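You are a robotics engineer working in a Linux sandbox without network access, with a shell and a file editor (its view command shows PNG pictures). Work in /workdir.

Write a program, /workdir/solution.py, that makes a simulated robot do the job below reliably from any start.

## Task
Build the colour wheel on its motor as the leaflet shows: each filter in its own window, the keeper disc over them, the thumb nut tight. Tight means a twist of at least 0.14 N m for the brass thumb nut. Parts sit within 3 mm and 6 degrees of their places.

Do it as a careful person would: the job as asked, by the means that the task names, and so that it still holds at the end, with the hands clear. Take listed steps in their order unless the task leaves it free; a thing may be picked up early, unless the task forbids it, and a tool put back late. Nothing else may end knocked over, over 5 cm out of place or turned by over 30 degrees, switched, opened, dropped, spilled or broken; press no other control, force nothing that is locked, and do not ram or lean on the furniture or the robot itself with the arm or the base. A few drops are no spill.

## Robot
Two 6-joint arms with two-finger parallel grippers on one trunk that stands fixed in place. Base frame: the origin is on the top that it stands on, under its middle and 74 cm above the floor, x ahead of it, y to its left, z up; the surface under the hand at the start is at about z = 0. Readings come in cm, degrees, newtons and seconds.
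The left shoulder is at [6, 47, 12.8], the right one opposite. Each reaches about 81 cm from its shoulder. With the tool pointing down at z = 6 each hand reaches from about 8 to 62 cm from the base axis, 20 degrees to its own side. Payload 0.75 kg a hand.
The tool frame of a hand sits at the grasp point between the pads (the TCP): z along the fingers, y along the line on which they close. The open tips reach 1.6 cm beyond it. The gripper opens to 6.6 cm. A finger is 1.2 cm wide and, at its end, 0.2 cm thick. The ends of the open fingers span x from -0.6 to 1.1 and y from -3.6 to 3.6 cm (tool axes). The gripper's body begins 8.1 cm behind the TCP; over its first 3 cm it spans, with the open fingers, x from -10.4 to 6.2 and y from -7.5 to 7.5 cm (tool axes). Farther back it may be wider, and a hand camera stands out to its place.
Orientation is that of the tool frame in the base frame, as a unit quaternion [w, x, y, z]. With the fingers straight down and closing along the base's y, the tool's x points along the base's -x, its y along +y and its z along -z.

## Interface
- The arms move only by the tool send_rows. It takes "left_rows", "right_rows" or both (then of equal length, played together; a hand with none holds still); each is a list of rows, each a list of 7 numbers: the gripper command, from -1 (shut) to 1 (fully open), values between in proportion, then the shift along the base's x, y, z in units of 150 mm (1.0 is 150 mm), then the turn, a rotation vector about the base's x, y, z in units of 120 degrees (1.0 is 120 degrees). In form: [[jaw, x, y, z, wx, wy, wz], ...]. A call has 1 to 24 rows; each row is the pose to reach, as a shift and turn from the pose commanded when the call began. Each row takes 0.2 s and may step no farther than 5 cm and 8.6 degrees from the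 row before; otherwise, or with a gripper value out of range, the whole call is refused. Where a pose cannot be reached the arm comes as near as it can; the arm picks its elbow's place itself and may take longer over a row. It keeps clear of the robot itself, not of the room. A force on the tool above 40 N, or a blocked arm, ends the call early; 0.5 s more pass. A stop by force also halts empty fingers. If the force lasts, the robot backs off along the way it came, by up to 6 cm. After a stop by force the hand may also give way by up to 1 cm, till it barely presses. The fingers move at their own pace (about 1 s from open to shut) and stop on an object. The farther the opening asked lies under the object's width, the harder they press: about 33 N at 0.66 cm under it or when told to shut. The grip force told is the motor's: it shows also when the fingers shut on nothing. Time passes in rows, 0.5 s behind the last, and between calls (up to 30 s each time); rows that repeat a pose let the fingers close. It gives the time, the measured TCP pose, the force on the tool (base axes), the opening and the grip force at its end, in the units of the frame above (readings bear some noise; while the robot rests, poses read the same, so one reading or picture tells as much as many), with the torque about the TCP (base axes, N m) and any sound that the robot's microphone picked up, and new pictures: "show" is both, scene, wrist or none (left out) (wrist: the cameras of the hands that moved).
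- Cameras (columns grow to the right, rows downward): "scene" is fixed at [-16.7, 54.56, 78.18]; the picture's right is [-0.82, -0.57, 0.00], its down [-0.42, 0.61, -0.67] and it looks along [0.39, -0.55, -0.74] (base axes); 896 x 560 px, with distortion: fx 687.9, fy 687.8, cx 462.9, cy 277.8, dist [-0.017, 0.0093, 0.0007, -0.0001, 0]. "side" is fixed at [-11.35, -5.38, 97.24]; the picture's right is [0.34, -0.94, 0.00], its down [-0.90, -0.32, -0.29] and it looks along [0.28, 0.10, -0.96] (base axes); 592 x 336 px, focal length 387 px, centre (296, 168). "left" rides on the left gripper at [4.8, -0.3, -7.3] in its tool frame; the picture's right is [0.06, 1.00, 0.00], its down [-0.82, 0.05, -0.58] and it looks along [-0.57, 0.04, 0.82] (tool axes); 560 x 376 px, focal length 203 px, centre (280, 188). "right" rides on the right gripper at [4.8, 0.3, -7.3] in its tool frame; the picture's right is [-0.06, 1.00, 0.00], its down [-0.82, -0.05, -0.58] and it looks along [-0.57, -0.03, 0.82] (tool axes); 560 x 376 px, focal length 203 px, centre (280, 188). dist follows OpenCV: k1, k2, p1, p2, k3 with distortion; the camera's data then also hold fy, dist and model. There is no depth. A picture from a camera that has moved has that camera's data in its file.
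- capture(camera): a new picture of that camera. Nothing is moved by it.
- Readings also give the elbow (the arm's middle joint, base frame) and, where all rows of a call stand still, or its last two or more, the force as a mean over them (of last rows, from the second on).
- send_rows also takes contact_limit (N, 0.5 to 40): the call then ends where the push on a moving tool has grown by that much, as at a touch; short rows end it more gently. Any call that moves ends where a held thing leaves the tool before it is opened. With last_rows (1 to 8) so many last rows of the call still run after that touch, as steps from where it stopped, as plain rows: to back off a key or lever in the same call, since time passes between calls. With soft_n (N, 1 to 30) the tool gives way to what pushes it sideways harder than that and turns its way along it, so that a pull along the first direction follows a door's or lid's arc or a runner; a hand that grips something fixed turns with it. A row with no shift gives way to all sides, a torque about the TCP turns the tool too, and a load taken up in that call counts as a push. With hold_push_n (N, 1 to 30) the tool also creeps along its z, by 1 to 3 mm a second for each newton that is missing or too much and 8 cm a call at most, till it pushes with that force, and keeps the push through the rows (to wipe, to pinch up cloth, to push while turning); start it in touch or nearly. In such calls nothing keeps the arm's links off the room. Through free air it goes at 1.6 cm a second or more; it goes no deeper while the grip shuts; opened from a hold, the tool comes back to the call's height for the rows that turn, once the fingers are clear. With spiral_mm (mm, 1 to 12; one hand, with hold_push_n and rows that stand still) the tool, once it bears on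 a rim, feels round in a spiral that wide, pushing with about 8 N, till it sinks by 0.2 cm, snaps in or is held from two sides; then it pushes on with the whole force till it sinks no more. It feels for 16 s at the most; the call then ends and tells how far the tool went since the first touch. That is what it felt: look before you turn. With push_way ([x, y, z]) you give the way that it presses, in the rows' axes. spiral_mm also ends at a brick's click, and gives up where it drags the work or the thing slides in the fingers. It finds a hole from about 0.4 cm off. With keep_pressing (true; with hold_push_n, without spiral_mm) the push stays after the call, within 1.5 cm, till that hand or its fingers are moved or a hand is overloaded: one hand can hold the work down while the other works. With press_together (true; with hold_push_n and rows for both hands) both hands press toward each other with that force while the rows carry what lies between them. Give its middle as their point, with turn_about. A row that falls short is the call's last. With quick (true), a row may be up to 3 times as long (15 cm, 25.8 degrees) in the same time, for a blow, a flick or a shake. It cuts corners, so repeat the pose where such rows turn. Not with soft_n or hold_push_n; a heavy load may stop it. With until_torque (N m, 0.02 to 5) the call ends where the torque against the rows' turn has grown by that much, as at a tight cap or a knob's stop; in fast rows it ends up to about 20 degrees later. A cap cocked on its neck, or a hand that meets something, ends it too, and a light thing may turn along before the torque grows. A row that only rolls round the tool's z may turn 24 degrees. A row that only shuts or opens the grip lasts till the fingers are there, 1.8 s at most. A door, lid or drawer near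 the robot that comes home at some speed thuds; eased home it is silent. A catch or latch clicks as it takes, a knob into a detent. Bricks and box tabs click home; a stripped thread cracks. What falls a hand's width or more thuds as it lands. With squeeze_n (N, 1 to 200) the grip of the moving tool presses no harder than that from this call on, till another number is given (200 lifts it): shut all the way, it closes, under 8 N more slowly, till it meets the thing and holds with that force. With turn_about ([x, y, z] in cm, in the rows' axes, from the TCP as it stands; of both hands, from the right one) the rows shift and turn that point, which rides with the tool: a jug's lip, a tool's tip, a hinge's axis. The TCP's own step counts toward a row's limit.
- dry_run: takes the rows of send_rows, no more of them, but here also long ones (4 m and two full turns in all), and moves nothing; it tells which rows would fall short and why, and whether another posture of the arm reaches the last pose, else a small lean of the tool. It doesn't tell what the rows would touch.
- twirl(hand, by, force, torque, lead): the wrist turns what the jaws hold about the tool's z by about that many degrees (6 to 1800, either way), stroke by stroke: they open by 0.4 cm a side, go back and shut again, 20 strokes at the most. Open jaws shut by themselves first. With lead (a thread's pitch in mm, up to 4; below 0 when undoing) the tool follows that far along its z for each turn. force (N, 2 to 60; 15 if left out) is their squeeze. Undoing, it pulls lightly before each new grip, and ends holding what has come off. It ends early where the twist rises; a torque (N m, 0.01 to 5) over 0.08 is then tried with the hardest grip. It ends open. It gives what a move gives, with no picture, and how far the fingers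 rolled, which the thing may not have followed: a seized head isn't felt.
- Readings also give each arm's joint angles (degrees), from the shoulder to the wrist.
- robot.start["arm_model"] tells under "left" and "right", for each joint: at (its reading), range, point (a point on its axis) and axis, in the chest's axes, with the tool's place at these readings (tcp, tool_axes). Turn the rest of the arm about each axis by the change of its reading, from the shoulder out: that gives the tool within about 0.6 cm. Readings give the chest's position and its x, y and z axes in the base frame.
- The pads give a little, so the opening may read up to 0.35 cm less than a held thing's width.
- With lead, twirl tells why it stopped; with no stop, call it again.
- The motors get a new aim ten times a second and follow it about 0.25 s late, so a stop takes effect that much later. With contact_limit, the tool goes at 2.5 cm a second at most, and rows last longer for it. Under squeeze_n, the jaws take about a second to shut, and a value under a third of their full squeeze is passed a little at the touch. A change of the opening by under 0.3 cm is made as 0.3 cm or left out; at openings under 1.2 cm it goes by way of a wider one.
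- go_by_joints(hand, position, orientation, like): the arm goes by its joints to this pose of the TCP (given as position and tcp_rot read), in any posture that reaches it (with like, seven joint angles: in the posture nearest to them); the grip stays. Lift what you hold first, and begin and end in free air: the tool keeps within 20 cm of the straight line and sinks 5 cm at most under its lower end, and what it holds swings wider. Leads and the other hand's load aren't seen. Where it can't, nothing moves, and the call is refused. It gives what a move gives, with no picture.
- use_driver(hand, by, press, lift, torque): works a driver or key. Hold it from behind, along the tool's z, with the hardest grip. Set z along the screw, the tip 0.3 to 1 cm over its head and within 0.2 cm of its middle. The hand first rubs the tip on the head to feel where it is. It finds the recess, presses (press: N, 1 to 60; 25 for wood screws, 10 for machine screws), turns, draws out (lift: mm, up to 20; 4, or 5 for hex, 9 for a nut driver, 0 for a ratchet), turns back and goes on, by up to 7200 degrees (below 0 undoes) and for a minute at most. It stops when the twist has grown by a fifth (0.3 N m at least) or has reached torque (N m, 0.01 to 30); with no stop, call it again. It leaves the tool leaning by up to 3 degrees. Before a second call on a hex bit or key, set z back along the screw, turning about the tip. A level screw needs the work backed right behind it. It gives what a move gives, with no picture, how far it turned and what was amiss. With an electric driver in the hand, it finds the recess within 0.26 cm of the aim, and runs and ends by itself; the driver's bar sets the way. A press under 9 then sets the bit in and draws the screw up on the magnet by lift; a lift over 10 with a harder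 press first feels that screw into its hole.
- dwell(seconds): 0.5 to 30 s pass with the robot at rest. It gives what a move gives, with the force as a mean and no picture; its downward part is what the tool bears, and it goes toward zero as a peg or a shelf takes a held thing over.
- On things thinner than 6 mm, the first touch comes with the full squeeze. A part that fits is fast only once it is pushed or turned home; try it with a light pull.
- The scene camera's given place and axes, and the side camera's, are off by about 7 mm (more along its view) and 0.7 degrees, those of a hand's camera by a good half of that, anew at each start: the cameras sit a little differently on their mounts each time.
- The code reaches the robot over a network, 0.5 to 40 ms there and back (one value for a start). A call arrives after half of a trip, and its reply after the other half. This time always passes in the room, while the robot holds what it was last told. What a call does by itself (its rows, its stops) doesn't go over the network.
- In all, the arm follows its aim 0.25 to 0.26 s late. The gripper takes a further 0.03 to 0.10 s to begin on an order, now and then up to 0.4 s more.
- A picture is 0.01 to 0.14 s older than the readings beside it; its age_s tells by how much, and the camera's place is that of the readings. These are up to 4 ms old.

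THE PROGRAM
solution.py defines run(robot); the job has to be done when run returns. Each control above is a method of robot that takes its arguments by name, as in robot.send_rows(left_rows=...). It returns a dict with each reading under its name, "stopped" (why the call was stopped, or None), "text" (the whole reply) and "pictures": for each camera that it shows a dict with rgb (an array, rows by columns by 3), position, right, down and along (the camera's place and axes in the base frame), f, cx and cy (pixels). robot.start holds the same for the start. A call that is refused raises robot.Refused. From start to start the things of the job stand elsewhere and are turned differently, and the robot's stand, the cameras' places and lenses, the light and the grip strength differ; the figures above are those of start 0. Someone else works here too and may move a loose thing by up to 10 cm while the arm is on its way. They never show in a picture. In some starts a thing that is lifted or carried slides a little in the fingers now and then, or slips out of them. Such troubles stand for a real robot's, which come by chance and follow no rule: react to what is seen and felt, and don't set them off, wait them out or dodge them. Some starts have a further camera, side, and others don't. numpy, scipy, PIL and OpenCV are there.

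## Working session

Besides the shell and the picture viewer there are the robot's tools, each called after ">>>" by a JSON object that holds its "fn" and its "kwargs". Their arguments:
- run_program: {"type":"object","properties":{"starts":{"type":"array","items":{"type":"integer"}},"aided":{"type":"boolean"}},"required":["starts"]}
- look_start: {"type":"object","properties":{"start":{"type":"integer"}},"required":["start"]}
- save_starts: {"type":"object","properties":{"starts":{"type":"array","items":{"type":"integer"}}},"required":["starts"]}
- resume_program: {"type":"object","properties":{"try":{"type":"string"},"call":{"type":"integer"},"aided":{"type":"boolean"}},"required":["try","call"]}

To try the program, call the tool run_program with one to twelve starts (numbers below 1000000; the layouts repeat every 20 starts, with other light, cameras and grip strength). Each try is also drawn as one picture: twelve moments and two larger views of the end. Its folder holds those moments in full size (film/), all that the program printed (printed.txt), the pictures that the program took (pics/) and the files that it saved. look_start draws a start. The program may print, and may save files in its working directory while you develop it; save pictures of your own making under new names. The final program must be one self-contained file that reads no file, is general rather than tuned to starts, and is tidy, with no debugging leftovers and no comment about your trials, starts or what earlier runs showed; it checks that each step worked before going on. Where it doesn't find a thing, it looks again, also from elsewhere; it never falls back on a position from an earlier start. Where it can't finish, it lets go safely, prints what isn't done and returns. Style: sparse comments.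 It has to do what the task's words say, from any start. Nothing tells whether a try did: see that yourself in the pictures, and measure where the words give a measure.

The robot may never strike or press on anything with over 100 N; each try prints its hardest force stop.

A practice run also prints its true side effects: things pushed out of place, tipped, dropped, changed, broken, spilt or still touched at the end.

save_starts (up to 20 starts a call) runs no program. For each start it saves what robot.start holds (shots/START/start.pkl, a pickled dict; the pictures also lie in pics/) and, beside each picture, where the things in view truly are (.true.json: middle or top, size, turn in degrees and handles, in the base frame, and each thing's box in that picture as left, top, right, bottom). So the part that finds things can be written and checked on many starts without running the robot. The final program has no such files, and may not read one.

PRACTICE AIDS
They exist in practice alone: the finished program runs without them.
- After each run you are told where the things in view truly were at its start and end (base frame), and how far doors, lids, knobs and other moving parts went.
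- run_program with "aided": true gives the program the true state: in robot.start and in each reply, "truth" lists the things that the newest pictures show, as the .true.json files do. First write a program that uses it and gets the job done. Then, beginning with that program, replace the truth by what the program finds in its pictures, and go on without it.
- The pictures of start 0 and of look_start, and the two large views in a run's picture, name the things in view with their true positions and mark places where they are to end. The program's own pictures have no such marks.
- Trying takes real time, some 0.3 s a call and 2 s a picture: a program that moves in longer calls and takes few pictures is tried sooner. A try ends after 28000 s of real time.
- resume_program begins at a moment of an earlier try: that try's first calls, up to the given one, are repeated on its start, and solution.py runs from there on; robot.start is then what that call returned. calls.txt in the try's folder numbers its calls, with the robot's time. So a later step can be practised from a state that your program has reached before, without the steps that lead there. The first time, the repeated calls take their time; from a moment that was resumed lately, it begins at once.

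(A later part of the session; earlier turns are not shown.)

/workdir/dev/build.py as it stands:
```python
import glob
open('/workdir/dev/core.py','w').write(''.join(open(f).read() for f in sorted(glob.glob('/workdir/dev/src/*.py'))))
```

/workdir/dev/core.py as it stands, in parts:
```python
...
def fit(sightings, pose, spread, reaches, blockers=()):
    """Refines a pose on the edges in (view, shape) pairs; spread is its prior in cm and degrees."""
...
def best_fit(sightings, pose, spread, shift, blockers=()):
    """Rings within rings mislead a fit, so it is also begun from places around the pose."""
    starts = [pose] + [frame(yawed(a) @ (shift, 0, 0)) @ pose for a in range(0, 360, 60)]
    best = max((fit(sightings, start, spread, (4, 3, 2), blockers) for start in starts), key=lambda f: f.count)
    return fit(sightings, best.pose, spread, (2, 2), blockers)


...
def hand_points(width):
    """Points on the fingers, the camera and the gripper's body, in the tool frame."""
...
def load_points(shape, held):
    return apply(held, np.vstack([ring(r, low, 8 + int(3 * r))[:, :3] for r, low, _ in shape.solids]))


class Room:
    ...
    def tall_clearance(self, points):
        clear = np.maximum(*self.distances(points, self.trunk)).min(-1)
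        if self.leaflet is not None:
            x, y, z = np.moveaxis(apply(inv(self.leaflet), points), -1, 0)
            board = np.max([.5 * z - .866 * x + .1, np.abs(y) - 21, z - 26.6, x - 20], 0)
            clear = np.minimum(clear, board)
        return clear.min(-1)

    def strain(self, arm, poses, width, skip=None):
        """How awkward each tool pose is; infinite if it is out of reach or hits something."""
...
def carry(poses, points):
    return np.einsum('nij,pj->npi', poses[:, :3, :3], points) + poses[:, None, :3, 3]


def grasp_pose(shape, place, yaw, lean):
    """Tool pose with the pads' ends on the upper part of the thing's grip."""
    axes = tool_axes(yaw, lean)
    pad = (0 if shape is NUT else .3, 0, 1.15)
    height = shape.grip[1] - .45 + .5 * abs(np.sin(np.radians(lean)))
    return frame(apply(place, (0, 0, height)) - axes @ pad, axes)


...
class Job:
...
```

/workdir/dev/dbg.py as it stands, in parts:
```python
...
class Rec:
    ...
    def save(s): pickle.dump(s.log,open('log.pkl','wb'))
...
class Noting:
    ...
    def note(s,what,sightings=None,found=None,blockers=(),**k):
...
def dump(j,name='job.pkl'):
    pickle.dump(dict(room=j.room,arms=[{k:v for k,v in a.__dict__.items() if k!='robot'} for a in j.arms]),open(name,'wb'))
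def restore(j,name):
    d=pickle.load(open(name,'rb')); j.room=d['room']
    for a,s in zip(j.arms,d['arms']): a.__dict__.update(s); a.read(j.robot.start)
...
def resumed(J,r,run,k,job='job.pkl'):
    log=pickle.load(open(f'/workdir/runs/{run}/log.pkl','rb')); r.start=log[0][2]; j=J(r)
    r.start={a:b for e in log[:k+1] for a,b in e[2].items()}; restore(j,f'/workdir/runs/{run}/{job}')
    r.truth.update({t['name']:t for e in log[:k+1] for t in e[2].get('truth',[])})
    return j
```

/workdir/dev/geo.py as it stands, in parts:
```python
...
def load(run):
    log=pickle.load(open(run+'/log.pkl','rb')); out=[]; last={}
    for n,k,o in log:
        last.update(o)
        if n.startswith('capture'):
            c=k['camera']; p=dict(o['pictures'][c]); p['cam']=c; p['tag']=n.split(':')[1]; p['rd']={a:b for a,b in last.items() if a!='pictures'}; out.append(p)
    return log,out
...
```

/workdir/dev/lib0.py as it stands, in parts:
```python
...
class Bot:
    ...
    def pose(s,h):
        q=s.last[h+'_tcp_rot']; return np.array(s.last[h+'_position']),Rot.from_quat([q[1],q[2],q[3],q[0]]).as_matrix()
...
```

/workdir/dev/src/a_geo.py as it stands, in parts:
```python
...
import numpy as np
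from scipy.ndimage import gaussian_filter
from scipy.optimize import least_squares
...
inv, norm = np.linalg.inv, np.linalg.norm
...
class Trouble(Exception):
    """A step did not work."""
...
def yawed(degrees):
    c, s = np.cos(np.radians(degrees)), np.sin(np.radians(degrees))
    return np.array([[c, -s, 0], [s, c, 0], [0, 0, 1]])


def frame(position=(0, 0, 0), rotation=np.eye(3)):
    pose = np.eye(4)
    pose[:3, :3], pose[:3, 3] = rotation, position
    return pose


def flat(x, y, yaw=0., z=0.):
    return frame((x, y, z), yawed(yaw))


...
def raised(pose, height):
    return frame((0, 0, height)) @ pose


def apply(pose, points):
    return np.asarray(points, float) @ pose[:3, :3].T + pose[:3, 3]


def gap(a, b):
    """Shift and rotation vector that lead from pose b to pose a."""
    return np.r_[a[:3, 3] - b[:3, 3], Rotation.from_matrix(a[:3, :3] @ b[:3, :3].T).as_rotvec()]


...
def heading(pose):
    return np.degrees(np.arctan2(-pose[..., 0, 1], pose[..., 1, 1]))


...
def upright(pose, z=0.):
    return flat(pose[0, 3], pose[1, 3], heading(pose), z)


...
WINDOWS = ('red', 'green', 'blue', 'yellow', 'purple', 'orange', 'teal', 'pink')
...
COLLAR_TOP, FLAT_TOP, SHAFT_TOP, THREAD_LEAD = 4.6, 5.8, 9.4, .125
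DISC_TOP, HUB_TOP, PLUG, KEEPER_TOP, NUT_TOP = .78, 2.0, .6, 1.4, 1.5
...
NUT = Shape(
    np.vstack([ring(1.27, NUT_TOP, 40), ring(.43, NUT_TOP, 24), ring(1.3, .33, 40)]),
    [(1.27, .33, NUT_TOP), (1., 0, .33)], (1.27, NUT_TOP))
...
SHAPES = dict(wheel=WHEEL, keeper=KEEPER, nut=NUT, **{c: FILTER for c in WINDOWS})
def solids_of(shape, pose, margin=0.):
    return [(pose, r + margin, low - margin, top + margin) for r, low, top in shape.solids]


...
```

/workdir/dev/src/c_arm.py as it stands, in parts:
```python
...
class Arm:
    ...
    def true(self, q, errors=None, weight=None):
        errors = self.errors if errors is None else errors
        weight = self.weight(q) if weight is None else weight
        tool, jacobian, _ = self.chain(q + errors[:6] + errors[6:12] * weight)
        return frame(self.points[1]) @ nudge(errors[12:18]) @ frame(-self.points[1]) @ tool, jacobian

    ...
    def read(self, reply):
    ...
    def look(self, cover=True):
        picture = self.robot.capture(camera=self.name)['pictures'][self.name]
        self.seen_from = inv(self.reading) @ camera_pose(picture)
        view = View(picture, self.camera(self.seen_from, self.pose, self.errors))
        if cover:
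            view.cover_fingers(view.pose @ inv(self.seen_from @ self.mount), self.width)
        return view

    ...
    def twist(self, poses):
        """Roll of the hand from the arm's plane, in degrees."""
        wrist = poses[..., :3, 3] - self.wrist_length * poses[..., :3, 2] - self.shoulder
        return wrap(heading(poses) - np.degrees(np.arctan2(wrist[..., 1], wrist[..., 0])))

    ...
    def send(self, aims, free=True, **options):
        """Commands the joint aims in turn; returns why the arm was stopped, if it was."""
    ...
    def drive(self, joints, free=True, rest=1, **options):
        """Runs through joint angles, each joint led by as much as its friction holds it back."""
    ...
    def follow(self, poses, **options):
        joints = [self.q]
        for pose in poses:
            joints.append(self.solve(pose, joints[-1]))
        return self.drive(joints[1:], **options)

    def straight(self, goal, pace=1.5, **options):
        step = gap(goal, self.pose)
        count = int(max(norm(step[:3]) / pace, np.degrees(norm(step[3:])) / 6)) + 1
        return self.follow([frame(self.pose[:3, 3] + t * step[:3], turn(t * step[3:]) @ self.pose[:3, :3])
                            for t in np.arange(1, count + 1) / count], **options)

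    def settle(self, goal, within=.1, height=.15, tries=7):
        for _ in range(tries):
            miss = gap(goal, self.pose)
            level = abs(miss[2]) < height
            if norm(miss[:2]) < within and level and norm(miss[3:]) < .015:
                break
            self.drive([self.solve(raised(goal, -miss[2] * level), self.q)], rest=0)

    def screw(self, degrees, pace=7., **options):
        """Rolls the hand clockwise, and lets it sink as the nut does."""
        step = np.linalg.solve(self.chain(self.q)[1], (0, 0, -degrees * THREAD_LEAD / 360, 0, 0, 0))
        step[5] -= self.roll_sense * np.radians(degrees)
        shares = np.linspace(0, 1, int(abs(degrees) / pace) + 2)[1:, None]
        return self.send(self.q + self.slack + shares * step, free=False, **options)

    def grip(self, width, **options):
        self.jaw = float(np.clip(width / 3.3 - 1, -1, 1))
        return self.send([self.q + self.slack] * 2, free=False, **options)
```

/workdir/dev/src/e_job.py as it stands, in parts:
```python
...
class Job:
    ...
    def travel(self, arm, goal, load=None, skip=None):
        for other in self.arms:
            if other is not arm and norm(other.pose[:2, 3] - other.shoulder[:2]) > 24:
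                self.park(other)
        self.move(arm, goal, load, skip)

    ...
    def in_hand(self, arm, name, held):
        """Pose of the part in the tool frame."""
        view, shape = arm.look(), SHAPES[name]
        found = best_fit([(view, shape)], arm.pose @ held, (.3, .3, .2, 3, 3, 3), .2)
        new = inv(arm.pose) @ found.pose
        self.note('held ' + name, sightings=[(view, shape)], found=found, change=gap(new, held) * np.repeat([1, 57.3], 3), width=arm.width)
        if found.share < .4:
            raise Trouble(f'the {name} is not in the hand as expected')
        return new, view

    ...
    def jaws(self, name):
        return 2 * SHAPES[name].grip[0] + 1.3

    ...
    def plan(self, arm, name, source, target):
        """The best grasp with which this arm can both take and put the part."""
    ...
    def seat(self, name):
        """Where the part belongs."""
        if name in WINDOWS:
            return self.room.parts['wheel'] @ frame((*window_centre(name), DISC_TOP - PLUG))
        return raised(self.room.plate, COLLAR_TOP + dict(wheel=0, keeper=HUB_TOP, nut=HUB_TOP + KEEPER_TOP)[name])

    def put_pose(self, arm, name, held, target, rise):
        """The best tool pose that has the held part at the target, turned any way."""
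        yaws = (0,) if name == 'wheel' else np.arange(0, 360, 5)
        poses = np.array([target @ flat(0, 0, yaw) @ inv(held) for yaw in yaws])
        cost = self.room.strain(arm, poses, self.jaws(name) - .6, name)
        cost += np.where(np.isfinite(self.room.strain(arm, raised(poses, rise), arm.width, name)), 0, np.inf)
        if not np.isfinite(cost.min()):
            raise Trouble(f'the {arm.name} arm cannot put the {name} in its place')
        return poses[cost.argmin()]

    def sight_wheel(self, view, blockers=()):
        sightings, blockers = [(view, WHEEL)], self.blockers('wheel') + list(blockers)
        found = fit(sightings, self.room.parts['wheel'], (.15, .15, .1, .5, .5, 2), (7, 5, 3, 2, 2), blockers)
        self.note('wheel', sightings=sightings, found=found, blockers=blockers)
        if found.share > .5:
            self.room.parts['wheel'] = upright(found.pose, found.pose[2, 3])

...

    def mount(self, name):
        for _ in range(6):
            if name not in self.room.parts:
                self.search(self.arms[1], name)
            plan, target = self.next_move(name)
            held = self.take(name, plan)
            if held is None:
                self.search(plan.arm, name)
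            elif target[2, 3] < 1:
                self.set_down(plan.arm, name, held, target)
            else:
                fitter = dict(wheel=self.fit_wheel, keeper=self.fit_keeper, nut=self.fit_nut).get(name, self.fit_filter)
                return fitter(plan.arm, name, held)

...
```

View /workdir/dev/a.png

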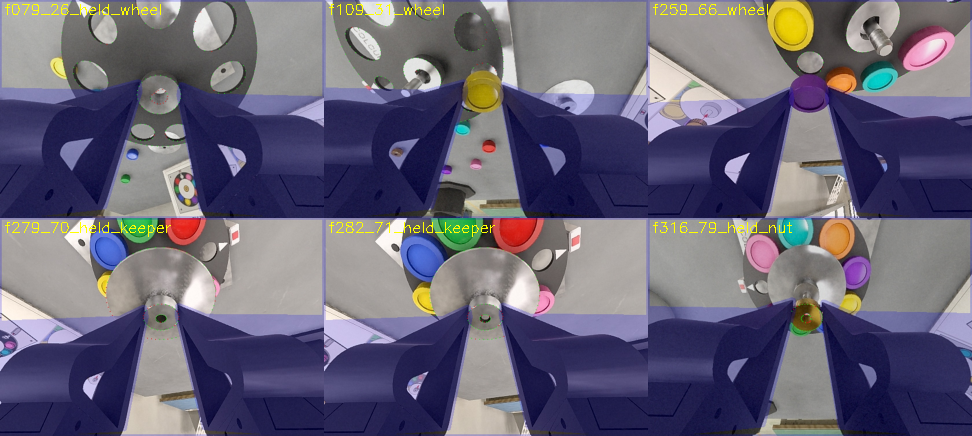

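```bash
cd /workdir; python - <<'E'
s=open('dev/src/c_arm.py').read()
s=s.replace('''    def screw(self''','''    def steer(self, point, target):
        """Turns of waist, shoulder and wrist that bring a point of the tool to the target, and their levers."""
        jacobian = self.true(self.q)[1]
        levers = (jacobian[:3] + np.cross(jacobian[3:].T, self.pose[:3, :3] @ point).T) * (1, 1, 0, 0, 1, 0)
        return np.linalg.pinv(levers) @ (target - apply(self.pose, point)), norm(levers, axis=0)

    def aim(self, point, target):
        """Joints move in jerks, so as few as possible set the point where the shoulder alone leads on."""
        for count in range(16):
            turns, levers = self.steer(point, target)
            turns *= (np.abs(turns * levers) > .04 + .003 * count) * (1, 0, 0, 0, 1, 0)
            if not turns.any():
                break
            self.drive([self.q + turns], rest=0)

    def sink(self, point, target):
        turns, levers = self.steer(point, target)
        shares = np.linspace(0, 1, int(abs(turns[1] * levers[1]) / .2) + 2)[1:, None]
        self.drive(self.q + shares * turns * (0, 1, 0, 0, 0, 0), free=False)

    def screw(self''')
open('dev/src/c_arm.py','w').write(s)

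s=open('dev/src/e_job.py').read()
a=s.index("    def sight_wheel("); b=s.index("    def mount(")
s=s[:a]+'''    def sight(self, view, name, blockers=()):
        """Measures a mounted part; returns whether it is where it was."""
        sightings, blockers = [(view, SHAPES[name])], self.blockers(name) + list(blockers)
        found = fit(sightings, self.room.parts[name], (.15, .15, .04, .3, .3, 2), (7, 5, 3, 2, 2), blockers)
        self.note('sight ' + name, sightings=sightings, found=found, blockers=blockers)
        if found.share > .5:
            self.room.parts[name] = upright(found.pose, self.room.parts[name][2, 3])
        return found.share > .5

    def carry_over(self, arm, name, held, target, rise):
        goal = self.put_pose(arm, name, held, target, rise)
        self.travel(arm, raised(goal, rise), load_points(SHAPES[name], held), name)

    def aligned(self, arm, name, held, target):
        """Tool pose that has the held part at the target, a round one turned as it is now."""
        if name != 'wheel':
            target = flat(*target[:2, 3], heading(arm.pose @ held), target[2, 3])
        return target @ inv(held)

    def enter(self, arm, name, held, mouth, shift=0.):
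        """Leads the held part into the mouth of its seat, that high over it; returns its pose in the hand."""
        for attempt in range(9):
            held, view = self.in_hand(arm, name, held)
            if name in SUPPORTS:
                self.sight(view, SUPPORTS[name], solids_of(SHAPES[name], arm.pose @ held, .15))
            target = self.seat(name) @ frame(yawed(137 * attempt) @ (.04 * (attempt > 1) * attempt ** .7, 0, 0) + (shift, 0, mouth))
            above = raised(self.aligned(arm, name, held, target), .4)
            arm.straight(above, .6)
            arm.settle(above, .2, .2, 3)
            point = held[:3, 3]
            arm.aim(point, target[:3, 3])
            self.note('above', miss=apply(arm.pose, point) - target[:3, 3], turn=np.degrees(gap(arm.pose, above)[3:]))
            arm.sink(point, target[:3, 3] - (0, 0, .65))
            self.note('below', miss=apply(arm.pose, point) - target[:3, 3])
            if apply(arm.pose, point)[2] < target[2, 3] - .33:
                return held
            arm.straight(raised(above, .3), .4)
        raise Trouble(f'the {name} does not go in')

    def press(self, arm, name, held, target):
        """Lowers the held part until it rests; returns how far over the target that is."""
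        goal = self.aligned(arm, name, held, frame((*(arm.pose @ held)[:2, 3], target[2, 3]), target[:3, :3]))
        arm.straight(raised(goal, -.25), .3, free=False)
        self.note('pressed', miss=(arm.pose @ held)[:3, 3] - target[:3, 3])
        return (arm.pose @ held)[2, 3] - target[2, 3]

    def release(self, arm, name, place):
        self.room.parts[name] = place
        arm.drive([arm.q + np.sign(arm.slack) * -1e-3], free=False, rest=0)
        arm.grip(self.jaws(name) - .6)
        arm.straight(raised(arm.pose, 3), .8)

    def set_down(self, arm, name, held, spot):
        self.carry_over(arm, name, held, spot, 2.5)
        held, _ = self.in_hand(arm, name, held)
        self.press(arm, name, held, spot)
        self.release(arm, name, upright(arm.pose @ held))

    def put(self, arm, name, held):
        mouth = PLUG if name in WINDOWS else SHAFT_TOP - self.seat(name)[2, 3]
        self.carry_over(arm, name, held, self.seat(name), mouth + 1.4)
        held = self.enter(arm, name, held, mouth, -.11 if name == 'wheel' else 0)
        if name == 'wheel':
            held = self.enter(arm, name, held, FLAT_TOP - COLLAR_TOP)
        if name == 'nut':
            return self.tighten(arm, held)
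        self.press(arm, name, held, self.seat(name))
        self.release(arm, name, self.seat(name))
        view = arm.look()
        found = best_fit([(view, SHAPES[name])], self.seat(name), (.3, .3, .3, 3, 3, 3), .2, self.blockers(name))
        self.note('check ' + name, sightings=[(view, SHAPES[name])], found=found, blockers=self.blockers(name), off=found.pose[:3, 3] - self.seat(name)[:3, 3])

    def stroke(self, arm):
        """Headings of the hand over the nut, from one end of its free roll to the other."""
        nut = frame(self.room.parts['nut'][:3, 3])
        twists = np.arange(145, -146, -5)
        yaws = twists + heading(arm.pose) - arm.twist(arm.pose)
        poses = np.array([grasp_pose(NUT, nut, yaw, 0) for yaw in yaws])
        free = self.room.tall_clearance(carry(poses, hand_points(self.jaws('nut')))) > 1
        now = np.abs(twists - arm.twist(arm.pose)).argmin()
        runs = label(free | (np.arange(len(free)) == now))[0]
        return yaws[runs == runs[now]]

    def tighten(self, arm, held):
        """Runs the nut down stroke by stroke until it resists, then tightens it."""
        parts = self.room.parts
        parts['nut'] = arm.pose @ held
        arm.sink(held[:3, 3], self.seat('nut')[:3, 3] + (0, 0, .4))
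        self.note('pressed', miss=(arm.pose @ held)[:3, 3] - self.seat('nut')[:3, 3])
        yaws = self.stroke(arm)
        for _ in range(12):
            angle = arm.twist(arm.pose) - arm.twist(grasp_pose(NUT, frame(parts['nut'][:3, 3]), yaws[-1], 0))
            stopped = arm.screw(angle, until_torque=.1)
            self.note('screw', stopped=stopped, torque=arm.torque, twist=arm.twist(arm.pose), width=arm.width)
            if stopped:
                return held
            nut = frame((*self.seat('nut')[:2, 3], (arm.pose @ held)[2, 3]))
            arm.drive([arm.q + np.sign(arm.slack) * -1e-3], free=False, rest=0)
            arm.grip(self.jaws('nut'))
            arm.follow([grasp_pose(NUT, nut, yaw, 0) for yaw in yaws[::-1]])
            view = arm.look()
            found = best_fit([(view, NUT)], nut, (.2, .2, .1, .3, .3, 3), .2)
            self.note('turned nut', sightings=[(view, NUT)], found=found)
            if found.share < .5:
                raise Trouble('the nut has come off the shaft')
            parts['nut'] = nut = frame(found.pose[:3, 3])
            goal = grasp_pose(NUT, nut, yaws[0], 0)
            arm.settle(goal, .2, .15, 3)
            arm.aim((0, 0, 1), apply(goal, (0, 0, 1)))
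            arm.grip(0, squeeze_n=15)
            held = inv(arm.pose) @ nut

'''+s[b:]
s=s.replace('''                fitter = dict(wheel=self.fit_wheel, keeper=self.fit_keeper, nut=self.fit_nut).get(name, self.fit_filter)
                return fitter(plan.arm, name, held)''','''                return self.put(plan.arm, name, held)''')
s=s.replace("TABLE = ","SUPPORTS = dict(nut='keeper', keeper='wheel', **{colour: 'wheel' for colour in WINDOWS})\nTABLE = ")
s=s.replace('''        return raised(self.room.plate, COLLAR_TOP + dict(wheel=0, keeper=HUB_TOP, nut=HUB_TOP + KEEPER_TOP)[name])''','''        if name == 'wheel':
            return raised(self.room.plate, COLLAR_TOP)
        return raised(self.room.parts[SUPPORTS[name]], HUB_TOP if name == 'keeper' else KEEPER_TOP)''')
s=s.replace("(.3, .3, .2, 3, 3, 3), .2)\n        new = inv","(.3, .3, .12, 1, 1, 3), .2)\n        new = inv")
s=s.replace('''        cost = self.room.strain(arm, poses, self.jaws(name) - .6, name)
        cost += np.where''','''        cost = self.room.strain(arm, raised(poses, .3), self.jaws(name) - .6, name)
        cost += np.where''')
open('dev/src/e_job.py','w').write(s)
s=open('dev/src/a_geo.py').read()
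s=s.replace("import gaussian_filter","import gaussian_filter, label")
open('dev/src/a_geo.py','w').write(s)
E
python dev/build.py
cat > solution.py <<'E'
import sys,traceback
sys.path.insert(0,'/workdir/dev')
from dbg import *
class J(Noting,Job): pass
def run(robot):
    r=Rec(robot); j=resumed(J,r,'015_start6',319); a=j.arms[0]
    j.room.parts['keeper']=j.seat('keeper')
    held=inv(a.pose)@flat(31,6.7,heading(a.pose),9.45)
    def st(w,o=None):
        print(w,o or '','tw %.1f'%a.twist(a.pose),'w',a.width,'T',a.torque[2],'g',r.log[-1][2]['left_grasp_force'])
    try:
        a.straight(raised(a.pose,1.2),.3)
        held=j.enter(a,'nut',held,1.4)
        j.tighten(a,held); st('stop'); dump(j,'stop.pkl'); print(len(r.log)-1)
        for i in range(8):
            o=a.screw(3); st('more',o)
        a.look()
    except Exception: print(traceback.format_exc()[-900:])
    finally: r.save(); dump(j)
E
```

```text
(no output)
```

>>> {"fn": "resume_program", "kwargs": {"try": "015_start6", "call": 319, "aided": true}}

```text
start 6: the program ran to its end; ended at 585 s after 61 calls; force stops 0; side effects: none; picture: runs/020_start6/film.png
truly, at the start (base frame, cm): filter wheel middle [26.8, 27.8, 1.0], turned -98.0 degrees; red filter middle [31.8, -15.8, 0.9], turned -162.0 degrees; green filter middle [52.3, -28.5, 0.9], turned -153.0 degrees; blue filter middle [44.4, -16.2, 0.9], turned -9.0 degrees; yellow filter middle [21.9, -7.3, 0.9], turned 33.0 degrees; purple filter middle [15.5, -25.6, 0.9], turned 121.0 degrees; orange filter middle [49.3, 8.8, 0.9], turned 154.0 degrees; teal filter middle [28.3, -8.1, 0.9], turned 34.0 degrees; pink filter middle [25.9, -23.7, 0.9], turned -100.0 degrees; keeper disc middle [47.2, -7.3, 0.7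], turned -7.0 degrees; brass thumb nut middle [7.3, -13.3, 0.8], turned 103.0 degrees; motor plate middle [31.0, 5.0, 4.7], turned -90.0 degrees; colour wheel leaflet middle [65.9, 5.3, 13.3], turned -88.0 degrees
truly, at the end (base frame, cm): filter wheel middle [30.9, 5.7, 5.6], turned -89.0 degrees; red filter middle [26.7, 2.1, 5.6], turned -106.0 degrees; green filter middle [30.0, 0.2, 5.6], turned -104.0 degrees; blue filter middle [33.7, 0.9, 5.6], turned 49.0 degrees; yellow filter middle [36.1, 3.8, 5.6], turned -3.0 degrees; purple filter middle [36.1, 7.7, 5.6], turned 66.0 degrees; orange filter middle [33.6, 10.5, 5.6], turned -179.0 degrees; teal filter middle [29.8, 11.1, 5.6], turned 85.0 degrees; pink filter middle [26.6, 9.2, 5.6], turned -75.0 degrees; keeper disc middle [30.9, 5.7, 7.3], turned 13.0 degrees; brass thumb nut middle [30.9, 5.7, 9.2], turned -88.0 degrees; motor plate middle [30.9, 5.7, 4.7], turned -88.0 degrees; colour wheel leaflet middle [65.9, 5.3, 13.3], turned -88.0 degrees
Traceback (most recent call last):
  File "solution.py", line 14, in run
    j.tighten(a,held); st('stop'); dump(j,'stop.pkl'); print(len(r.log)-1)
    ~~~~~~~~~^^^^^^^^
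  File "/workdir/dev/core.py", line 1144, in tighten
    raise Trouble('the nut has come off the shaft')
core.Trouble: the nut has come off the shaft
```

```bash
cd /workdir; cut -c1-170 runs/020*/notes.txt | sed 's/  */ /g'
```

```text
[2] held nut: share 0.84 n 65 at [30.97 6.53 10.62] yaw -94.6 tilt 2.4 change=[-0.13 -0.02 0.02 0.68 -2.44 -0.05] width=2.3 TRUE [31.07 6.66 10.5 ] -160
[2] sight keeper: share 0.86 n 51 at [30.94 6.88 6.66] yaw -1.9 tilt 0.1 TRUE [30.97 6.86 6.6 ] 101
[6] above: miss=[-0.04 -0.02 0.08] turn=[ 0.15 -0.24 0.05]
[7] below: miss=[-0.08 -0.02 -0.39]
[8] pressed: miss=[-0. -0.06 0.7 ]
[9] screw: stopped=None torque=[-0.21 -0.07 0.02] twist=-144.04 width=2.3
[15] turned nut: share 0.85 n 71 at [30.98 7.01 8.71] yaw 0.0 tilt 0.2 TRUE [30.97 6.86 8.7 ] 90
[22] screw: stopped=None torque=[-0.19 -0.18 0.04] twist=-144.38 width=2.35
[28] turned nut: share 0.86 n 71 at [30.99 7.35 8.69] yaw -0.0 tilt 0.2 TRUE [30.97 6.86 8.6 ] 177
[42] screw: stopped=None torque=[ 0.09 -0.06 0.07] twist=-144.31 width=2.35
[48] turned nut: share 0.83 n 70 at [30.94 7.42 8.58] yaw 0.0 tilt 0.2 TRUE [30.97 6.86 8.5 ] -91
[55] screw: stopped=None torque=[ 0.11 -0.01 0.05] twist=-144.68 width=2.35
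[61] turned nut: share 0.43 n 36 at [30.78 7.17 8.65] yaw 0.0 tilt 0.1 TRUE [30.97 6.86 8.4 ] -0
```

```bash
cd /workdir; cat > dev/t25.py <<'E'
import sys; sys.path.insert(0,'dev')
from dbg import *
base=pickle.load(open('runs/015_start6/log.pkl','rb')); log=pickle.load(open(f'runs/{sys.argv[1]}/log.pkl','rb'))
class R: pass
r=R(); r.start=base[0][2]; j=Job(r); r.start={a:b for e in base[:320] for a,b in e[2].items()}; restore(j,'runs/015_start6/job.pkl'); a=j.arms[0]
for k,(n,kw,o) in enumerate(log[1:int(sys.argv[2])],1):
    if n=='capture': print('      plate',[t['centre'] for t in o['truth'] if 'plate' in t['name']])
    else:
        q=a.q; a.read(o); print(k,len(kw['left_rows']),'axis',apply(a.pose,(0,0,1.15))-(30.97,6.86,8),'w',a.width,'dq',np.degrees(a.q-q),'F',o['left_contact_force'])
E
python dev/t25.py 020_start6 49 | tail -n 42 | sed 's/  */ /g'
```

```text
7 5 axis [-0. 0.35 2.27] w 2.3 dq [ 0.06 0.55 0.02 -0.02 -0.09 -0. ] F [-0.6, 1.2, 2.9]
8 5 axis [0.07 0.31 1.96] w 2.3 dq [-0.06 0.4 -0.07 0.03 -0.15 0.01] F [-3.3, 3.7, 1.6]
9 16 axis [ 0.31 -0.04 1.89] w 2.3 dq [ 0.08 0.44 -0.58 -0.27 -0.52 -109.2 ] F [1.0, -3.0, -0.6]
10 1 axis [ 0.32 -0.04 1.9 ] w 2.3 dq [ 0.1 -0.01 0.01 -0.27 -0.01 0.23] F [3.7, -7.7, -1.7]
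11 2 axis [ 0.32 -0.04 1.91] w 3.8 dq [ 0. -0.01 -0. -0. 0. -0. ] F [0.4, -1.5, -1.6]
12 20 axis [-0.28 -0.13 1.73] w 3.8 dq [ 0.53 1.03 -1.38 0.29 2.22 94.37] F [-5.1, 8.4, -1.0]
13 20 axis [-0.11 -0.29 1.71] w 3.8 dq [ -0.03 0.04 -0.04 -0.09 -0.59 100.12] F [1.7, -3.3, 2.3]
14 20 axis [-0.23 -0.12 1.67] w 3.8 dq [ 0.02 -0.02 0.11 0. 0.42 94.8 ] F [2.8, -6.6, 1.2]
 plate [[31.0, 5.1, 4.7]]
16 1 axis [-0.12 0.23 1.69] w 3.8 dq [-0.31 -0.49 0.78 -0. -0.25 0.01] F [8.0, -13.7, 0.1]
17 1 axis [-0.05 0.13 1.7 ] w 3.8 dq [-0.02 -0. -0.03 0.02 -0.29 -0.1 ] F [7.8, -13.2, 1.0]
18 1 axis [-0. 0.1 1.71] w 3.8 dq [-0.02 -0.03 0.04 -0.03 -0.18 -0. ] F [6.1, -12.7, 0.6]
19 2 axis [0.05 0.15 1.71] w 2.52 dq [-0.1 -0.02 0.03 0.04 0.01 -0.01] F [4.9, -9.2, 0.4]
20 20 axis [0.09 0.04 1.7 ] w 2.52 dq [ -0.13 -0.27 0.47 0.38 -0.84 -137.8 ] F [4.6, -9.6, 0.0]
21 20 axis [0.29 0.34 1.7 ] w 2.35 dq [ -0.26 0.11 -0.16 -0.32 0.6 -137.91] F [0.9, -0.4, -1.6]
22 2 axis [0.28 0.33 1.7 ] w 2.35 dq [ 0.11 -0.02 0.01 -0.22 -0.02 -14. ] F [-1.7, 2.0, -3.4]
23 1 axis [0.27 0.33 1.7 ] w 2.35 dq [ 0.07 0.01 -0.01 -0.14 0.02 0.1 ] F [-0.3, 0.5, -0.2]
24 2 axis [0.26 0.49 1.7 ] w 3.85 dq [-0.06 0. -0. -0.05 0.4 -0.13] F [-1.2, 1.0, -0.6]
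25 20 axis [-0.16 0.04 1.72] w 3.85 dq [ 0.47 0.81 -1.38 0.52 1.17 94.86] F [-4.6, 7.2, -0.8]
26 20 axis [-0.04 -0.11 1.68] w 3.85 dq [-0.01 0.01 0.07 -0.01 -0.62 99.85] F [0.9, -2.0, -0.1]
27 20 axis [0.03 0.06 1.59] w 3.85 dq [-0.03 -0.01 0.18 -0.34 0.07 95.07] F [3.0, -4.4, 0.6]
 plate [[31.0, 5.5, 4.7]]
29 1 axis [-0.09 0.55 1.55] w 3.85 dq [-0.15 -0.93 1.62 -0.02 -0.61 -0.11] F [7.1, -13.5, 0.3]
30 1 axis [0.11 0.64 1.68] w 3.85 dq [-0.42 -0.19 0.06 0.36 -0.12 -0.5 ] F [1.9, -2.2, -4.8]
31 1 axis [0.28 0.38 1.86] w 3.85 dq [-0.03 -0.08 -0.23 0.03 -0.53 -0.01] F [3.9, -5.2, -2.4]
32 1 axis [0.21 0.47 1.92] w 3.85 dq [ 0.03 -0.05 -0.04 -0.04 0.36 0.11] F [3.1, -3.2, -4.1]
33 1 axis [-0.03 0.44 1.92] w 3.85 dq [ 0.26 0.02 -0.03 -0.01 0.3 -0.03] F [2.9, -4.3, -2.9]
34 1 axis [-0.04 0.45 1.94] w 3.85 dq [ 0.01 -0.03 -0.01 -0. 0.05 -0.21] F [2.6, -4.1, -4.3]
35 1 axis [-0.1 0.53 2.03] w 3.85 dq [-0.03 -0.03 -0.12 0.08 0.42 0.23] F [0.1, -1.2, -3.0]
36 1 axis [-0.04 0.52 2.07] w 3.85 dq [-0.02 0. -0.08 -0.06 0. -0. ] F [-2.1, 2.7, -5.1]
37 1 axis [0.1 0.29 2.1 ] w 3.85 dq [ 0. -0.05 0.03 -0.03 -0.77 -0.02] F [6.4, -10.2, 0.2]
38 1 axis [-0.01 0.46 2.11] w 3.85 dq [-0.01 -0.01 -0.01 0.04 0.55 0.02] F [0.8, -1.5, -3.9]
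39 2 axis [0.08 0.57 2.14] w 2.52 dq [-0.11 -0.04 0.02 -0.1 0.14 -0.04] F [5.4, -10.2, 0.0]
40 20 axis [0.11 0.4 2.15] w 2.5 dq [ -0.19 -0.06 0.09 0.6 -0.52 -137.96] F [4.5, -7.9, 0.1]
41 20 axis [0.23 0.51 2.23] w 2.35 dq [ -0.02 0.02 -0.19 -0.39 0.31 -137.57] F [1.2, -3.3, -1.0]
42 2 axis [0.2 0.46 2.24] w 2.35 dq [ 0.12 -0. -0. -0.13 -0.07 -13.63] F [1.2, -4.0, -2.7]
43 1 axis [0.21 0.45 2.24] w 2.35 dq [-0. -0.01 -0. -0.01 -0.05 -0.31] F [-4.1, 6.0, 0.8]
44 2 axis [0.22 0.43 2.26] w 3.85 dq [-0.01 0.02 -0.07 0.03 0.05 -0.01] F [-4.0, 7.3, -3.5]
45 20 axis [-0.04 0.01 1.96] w 3.85 dq [ 0.59 1.23 -1.45 -0.19 1.02 94.82] F [-6.4, 8.6, -2.0]
46 20 axis [ 0.02 -0.12 1.98] w 3.85 dq [ -0.02 0.04 -0.11 0.09 -0.25 100.04] F [0.2, 1.0, 1.6]
47 20 axis [ 0.12 -0.12 1.93] w 3.85 dq [-0.03 -0.02 0.12 -0.16 -0.3 95.58] F [0.6, -1.2, 0.4]
 plate [[31.0, 5.5, 4.7]]
```

```bash
cd /workdir; python - <<'E'
s=open('dev/src/c_arm.py').read()
s=s.replace('''    def screw(self''','''    def relax(self):
        self.send([self.q], free=False)

    def screw(self''')
open('dev/src/c_arm.py','w').write(s)
s=open('dev/src/e_job.py').read()
s=s.replace("arm.drive([arm.q + np.sign(arm.slack) * -1e-3], free=False, rest=0)","arm.relax()")
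s=s.replace("nut = frame((*self.seat('nut')[:2, 3], (arm.pose @ held)[2, 3]))","nut = frame((arm.pose @ held)[:3, 3])")
s=s.replace('''            held = inv(arm.pose) @ nut

''','''            held = inv(arm.pose) @ nut
            held[1, 3] = 0
            arm.relax()
            arm.sink(held[:3, 3], nut[:3, 3] - (0, 0, .6))

''')
s=s.replace("found = best_fit([(view, NUT)], nut, (.2, .2, .1, .3, .3, 3), .2)","found = best_fit([(view, NUT)], nut, (.3, .3, .1, .3, .3, 3), .3)")
s=s.replace("self.seat('nut')[:3, 3] + (0, 0, .4))","self.seat('nut')[:3, 3] + (0, 0, .1))")
open('dev/src/e_job.py','w').write(s)
s=open('solution.py').read()
s=s.replace("        held=j.enter(","""        for jn,step,n in ((2,.07,14),(0,.04,9),(4,.06,10)):
            a.relax()
            for sg in (1,-1):
                q0=a.q.copy(); out=[]
                for i in range(n+(6 if sg<0 else 0)):
                    a.send([a.q+a.slack+np.eye(6)[jn]*np.radians(step)*sg],free=False); out.append('%.2f'%np.degrees(a.q-q0)[jn])
                print(jn,step*sg,' '.join(out))
        held=j.enter(""")
open('solution.py','w').write(s)
E
python dev/build.py
```

```text
(no output)
```

>>> {"fn": "resume_program", "kwargs": {"try": "015_start6", "call": 319, "aided": true}}

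```text
start 6: the program ran to its end; ended at 818 s after 255 calls; force stops 0; side effects: cw nut is still touched; picture: runs/021_start6/film.png
truly, at the start (base frame, cm): filter wheel middle [26.8, 27.8, 1.0], turned -98.0 degrees; red filter middle [31.8, -15.8, 0.9], turned -162.0 degrees; green filter middle [52.3, -28.5, 0.9], turned -153.0 degrees; blue filter middle [44.4, -16.2, 0.9], turned -9.0 degrees; yellow filter middle [21.9, -7.3, 0.9], turned 33.0 degrees; purple filter middle [15.5, -25.6, 0.9], turned 121.0 degrees; orange filter middle [49.3, 8.8, 0.9], turned 154.0 degrees; teal filter middle [28.3, -8.1, 0.9], turned 34.0 degrees; pink filter middle [25.9, -23.7, 0.9], turned -100.0 degrees; keeper disc middle [47.2, -7.3, 0.7], turned -7.0 degrees; brass thumb nut middle [7.3, -13.3, 0.8], turned 103.0 degrees; motor plate middle [31.0, 5.0, 4.7], turned -90.0 degrees; colour wheel leaflet middle [65.9, 5.3, 13.3], turned -88.0 degrees
truly, at the end (base frame, cm): filter wheel middle [31.0, 5.0, 5.6], turned -91.0 degrees; red filter middle [26.7, 1.5, 5.6], turned -107.0 degrees; green filter middle [29.9, -0.5, 5.6], turned -105.0 degrees; blue filter middle [33.7, 0.1, 5.6], turned 48.0 degrees; yellow filter middle [36.2, 3.0, 5.6], turned -4.0 degrees; purple filter middle [36.2, 6.8, 5.6], turned 65.0 degrees; orange filter middle [33.9, 9.8, 5.6], turned 180.0 degrees; teal filter middle [30.1, 10.5, 5.6], turned 84.0 degrees; pink filter middle [26.8, 8.6, 5.6], turned -76.0 degrees; keeper disc middle [31.0, 5.0, 7.3], turned 11.0 degrees; brass thumb nut middle [31.0, 5.0, 8.7], turned 110.0 degrees; motor plate middle [31.0, 5.0, 4.7], turned -90.0 degrees; colour wheel leaflet middle [65.9, 5.3, 13.3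], turned -88.0 degrees
2 0.07 0.00 0.00 0.09 0.16 0.17 0.19 0.19 0.19 0.21 0.56 0.65 0.68 0.67 0.68
2 -0.07 0.06 0.07 0.09 0.09 0.08 0.08 -0.01 -0.01 -0.01 -0.04 -0.10 -0.11 -0.18 -0.35 -0.39 -0.41 -0.40 -0.48 -0.49 -0.78
0 0.04 0.00 0.02 0.02 0.04 0.04 0.09 0.13 0.14 0.19
0 -0.04 0.02 0.02 0.03 0.03 0.03 0.03 0.03 0.03 0.03 0.01 0.00 0.00 -0.15 -0.15 -0.15
4 0.06 0.01 -0.01 0.00 -0.03 -0.02 -0.02 -0.04 -0.03 -0.02 -0.02
4 -0.06 0.00 -0.03 -0.03 -0.03 -0.02 0.01 0.02 0.19 0.19 -0.11 -0.11 -0.11 -0.11 -0.14 -0.11 -0.49
   STOP 246 send_rows stopped in row 13 (left hand): the torque grew by the amount asked; the commanded pose is now the measured one
stop  tw 70.4 w 2.35 T -0.15 g 14.8
246
more  tw 70.2 w 2.35 T 0.17 g 14.7
more  tw 67.2 w 2.35 T 0.22 g 15.0
more  tw 64.5 w 2.35 T 0.24 g 15.1
more  tw 61.6 w 2.35 T 0.25 g 14.4
more  tw 58.6 w 2.35 T 0.26 g 14.4
more  tw 55.5 w 2.35 T 0.25 g 14.9
more  tw 52.9 w 2.35 T 0.31 g 14.3
more  tw 49.3 w 2.38 T 0.25 g 15.4
```

```bash
cd /workdir; cut -c1-170 runs/021*/notes.txt | sed 's/  */ /g'
```

```text
[89] held nut: share 0.82 n 63 at [30.97 6.48 10.91] yaw -94.4 tilt 2.9 change=[-0.15 -0.04 0.03 0.68 -2.68 -0.05] width=2.3 TRUE [31.07 6.56 10.8 ] -160
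[89] sight keeper: share 0.85 n 52 at [30.94 6.88 6.66] yaw -1.9 tilt 0.1 TRUE [30.97 6.86 6.6 ] 101
[93] above: miss=[-0.05 0.01 0.16] turn=[0.21 0.25 0.15]
[94] below: miss=[-0.05 -0.08 -0.72]
[95] pressed: miss=[-0.05 -0.08 0.68]
[96] screw: stopped=None torque=[-0.28 0.06 0.05] twist=-143.4 width=2.3
[102] turned nut: share 0.82 n 68 at [30.99 6.93 8.78] yaw -0.0 tilt 0.2 TRUE [30.97 6.86 8.7 ] 91
[121] screw: stopped=None torque=[0.04 0.28 0.09] twist=-144.1 width=2.35
[127] turned nut: share 0.82 n 69 at [30.98 6.92 8.67] yaw -0.0 tilt 0.2 TRUE [30.97 6.86 8.6 ] 177
[140] screw: stopped=None torque=[-0.12 -0.03 0.02] twist=-144.11 width=2.52
[146] turned nut: share 0.88 n 73 at [30.99 6.92 8.54] yaw -0.0 tilt 0.3 TRUE [30.97 6.86 8.5 ] -110
[159] screw: stopped=None torque=[0.26 0.15 0.09] twist=-144.35 width=2.35
[165] turned nut: share 0.80 n 67 at [30.98 6.94 8.46] yaw -0.0 tilt 0.2 TRUE [30.97 6.86 8.4 ] -44
[183] screw: stopped=None torque=[0.17 0.14 0.03] twist=-144.1 width=2.5
[189] turned nut: share 0.84 n 70 at [30.97 6.9 8.34] yaw -0.0 tilt 0.2 TRUE [30.97 6.86 8.3 ] 30
[198] screw: stopped=None torque=[0.16 0.08 0.07] twist=-144.16 width=2.35
[204] turned nut: share 0.79 n 66 at [30.97 6.93 8.24] yaw -0.0 tilt 0.2 TRUE [30.97 6.86 8.2 ] 92
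[217] screw: stopped=None torque=[0.12 0.12 0.04] twist=-143.83 width=2.35
[223] turned nut: share 0.85 n 71 at [30.96 6.93 8.16] yaw -0.0 tilt 0.2 TRUE [30.97 6.86 8.1 ] 179
[234] screw: stopped=None torque=[0.06 0.07 0.04] twist=-143.63 width=2.35
[240] turned nut: share 0.76 n 64 at [31. 6.96 8.08] yaw -0.0 tilt 0.2 TRUE [30.97 6.86 8. ] -92
[246] screw: stopped=stopped in row 13 (left hand): the torque grew by the amount asked; the commanded pose is now the measured one torque=[ 0.05 0.12 -0.15] twist=70.41
```

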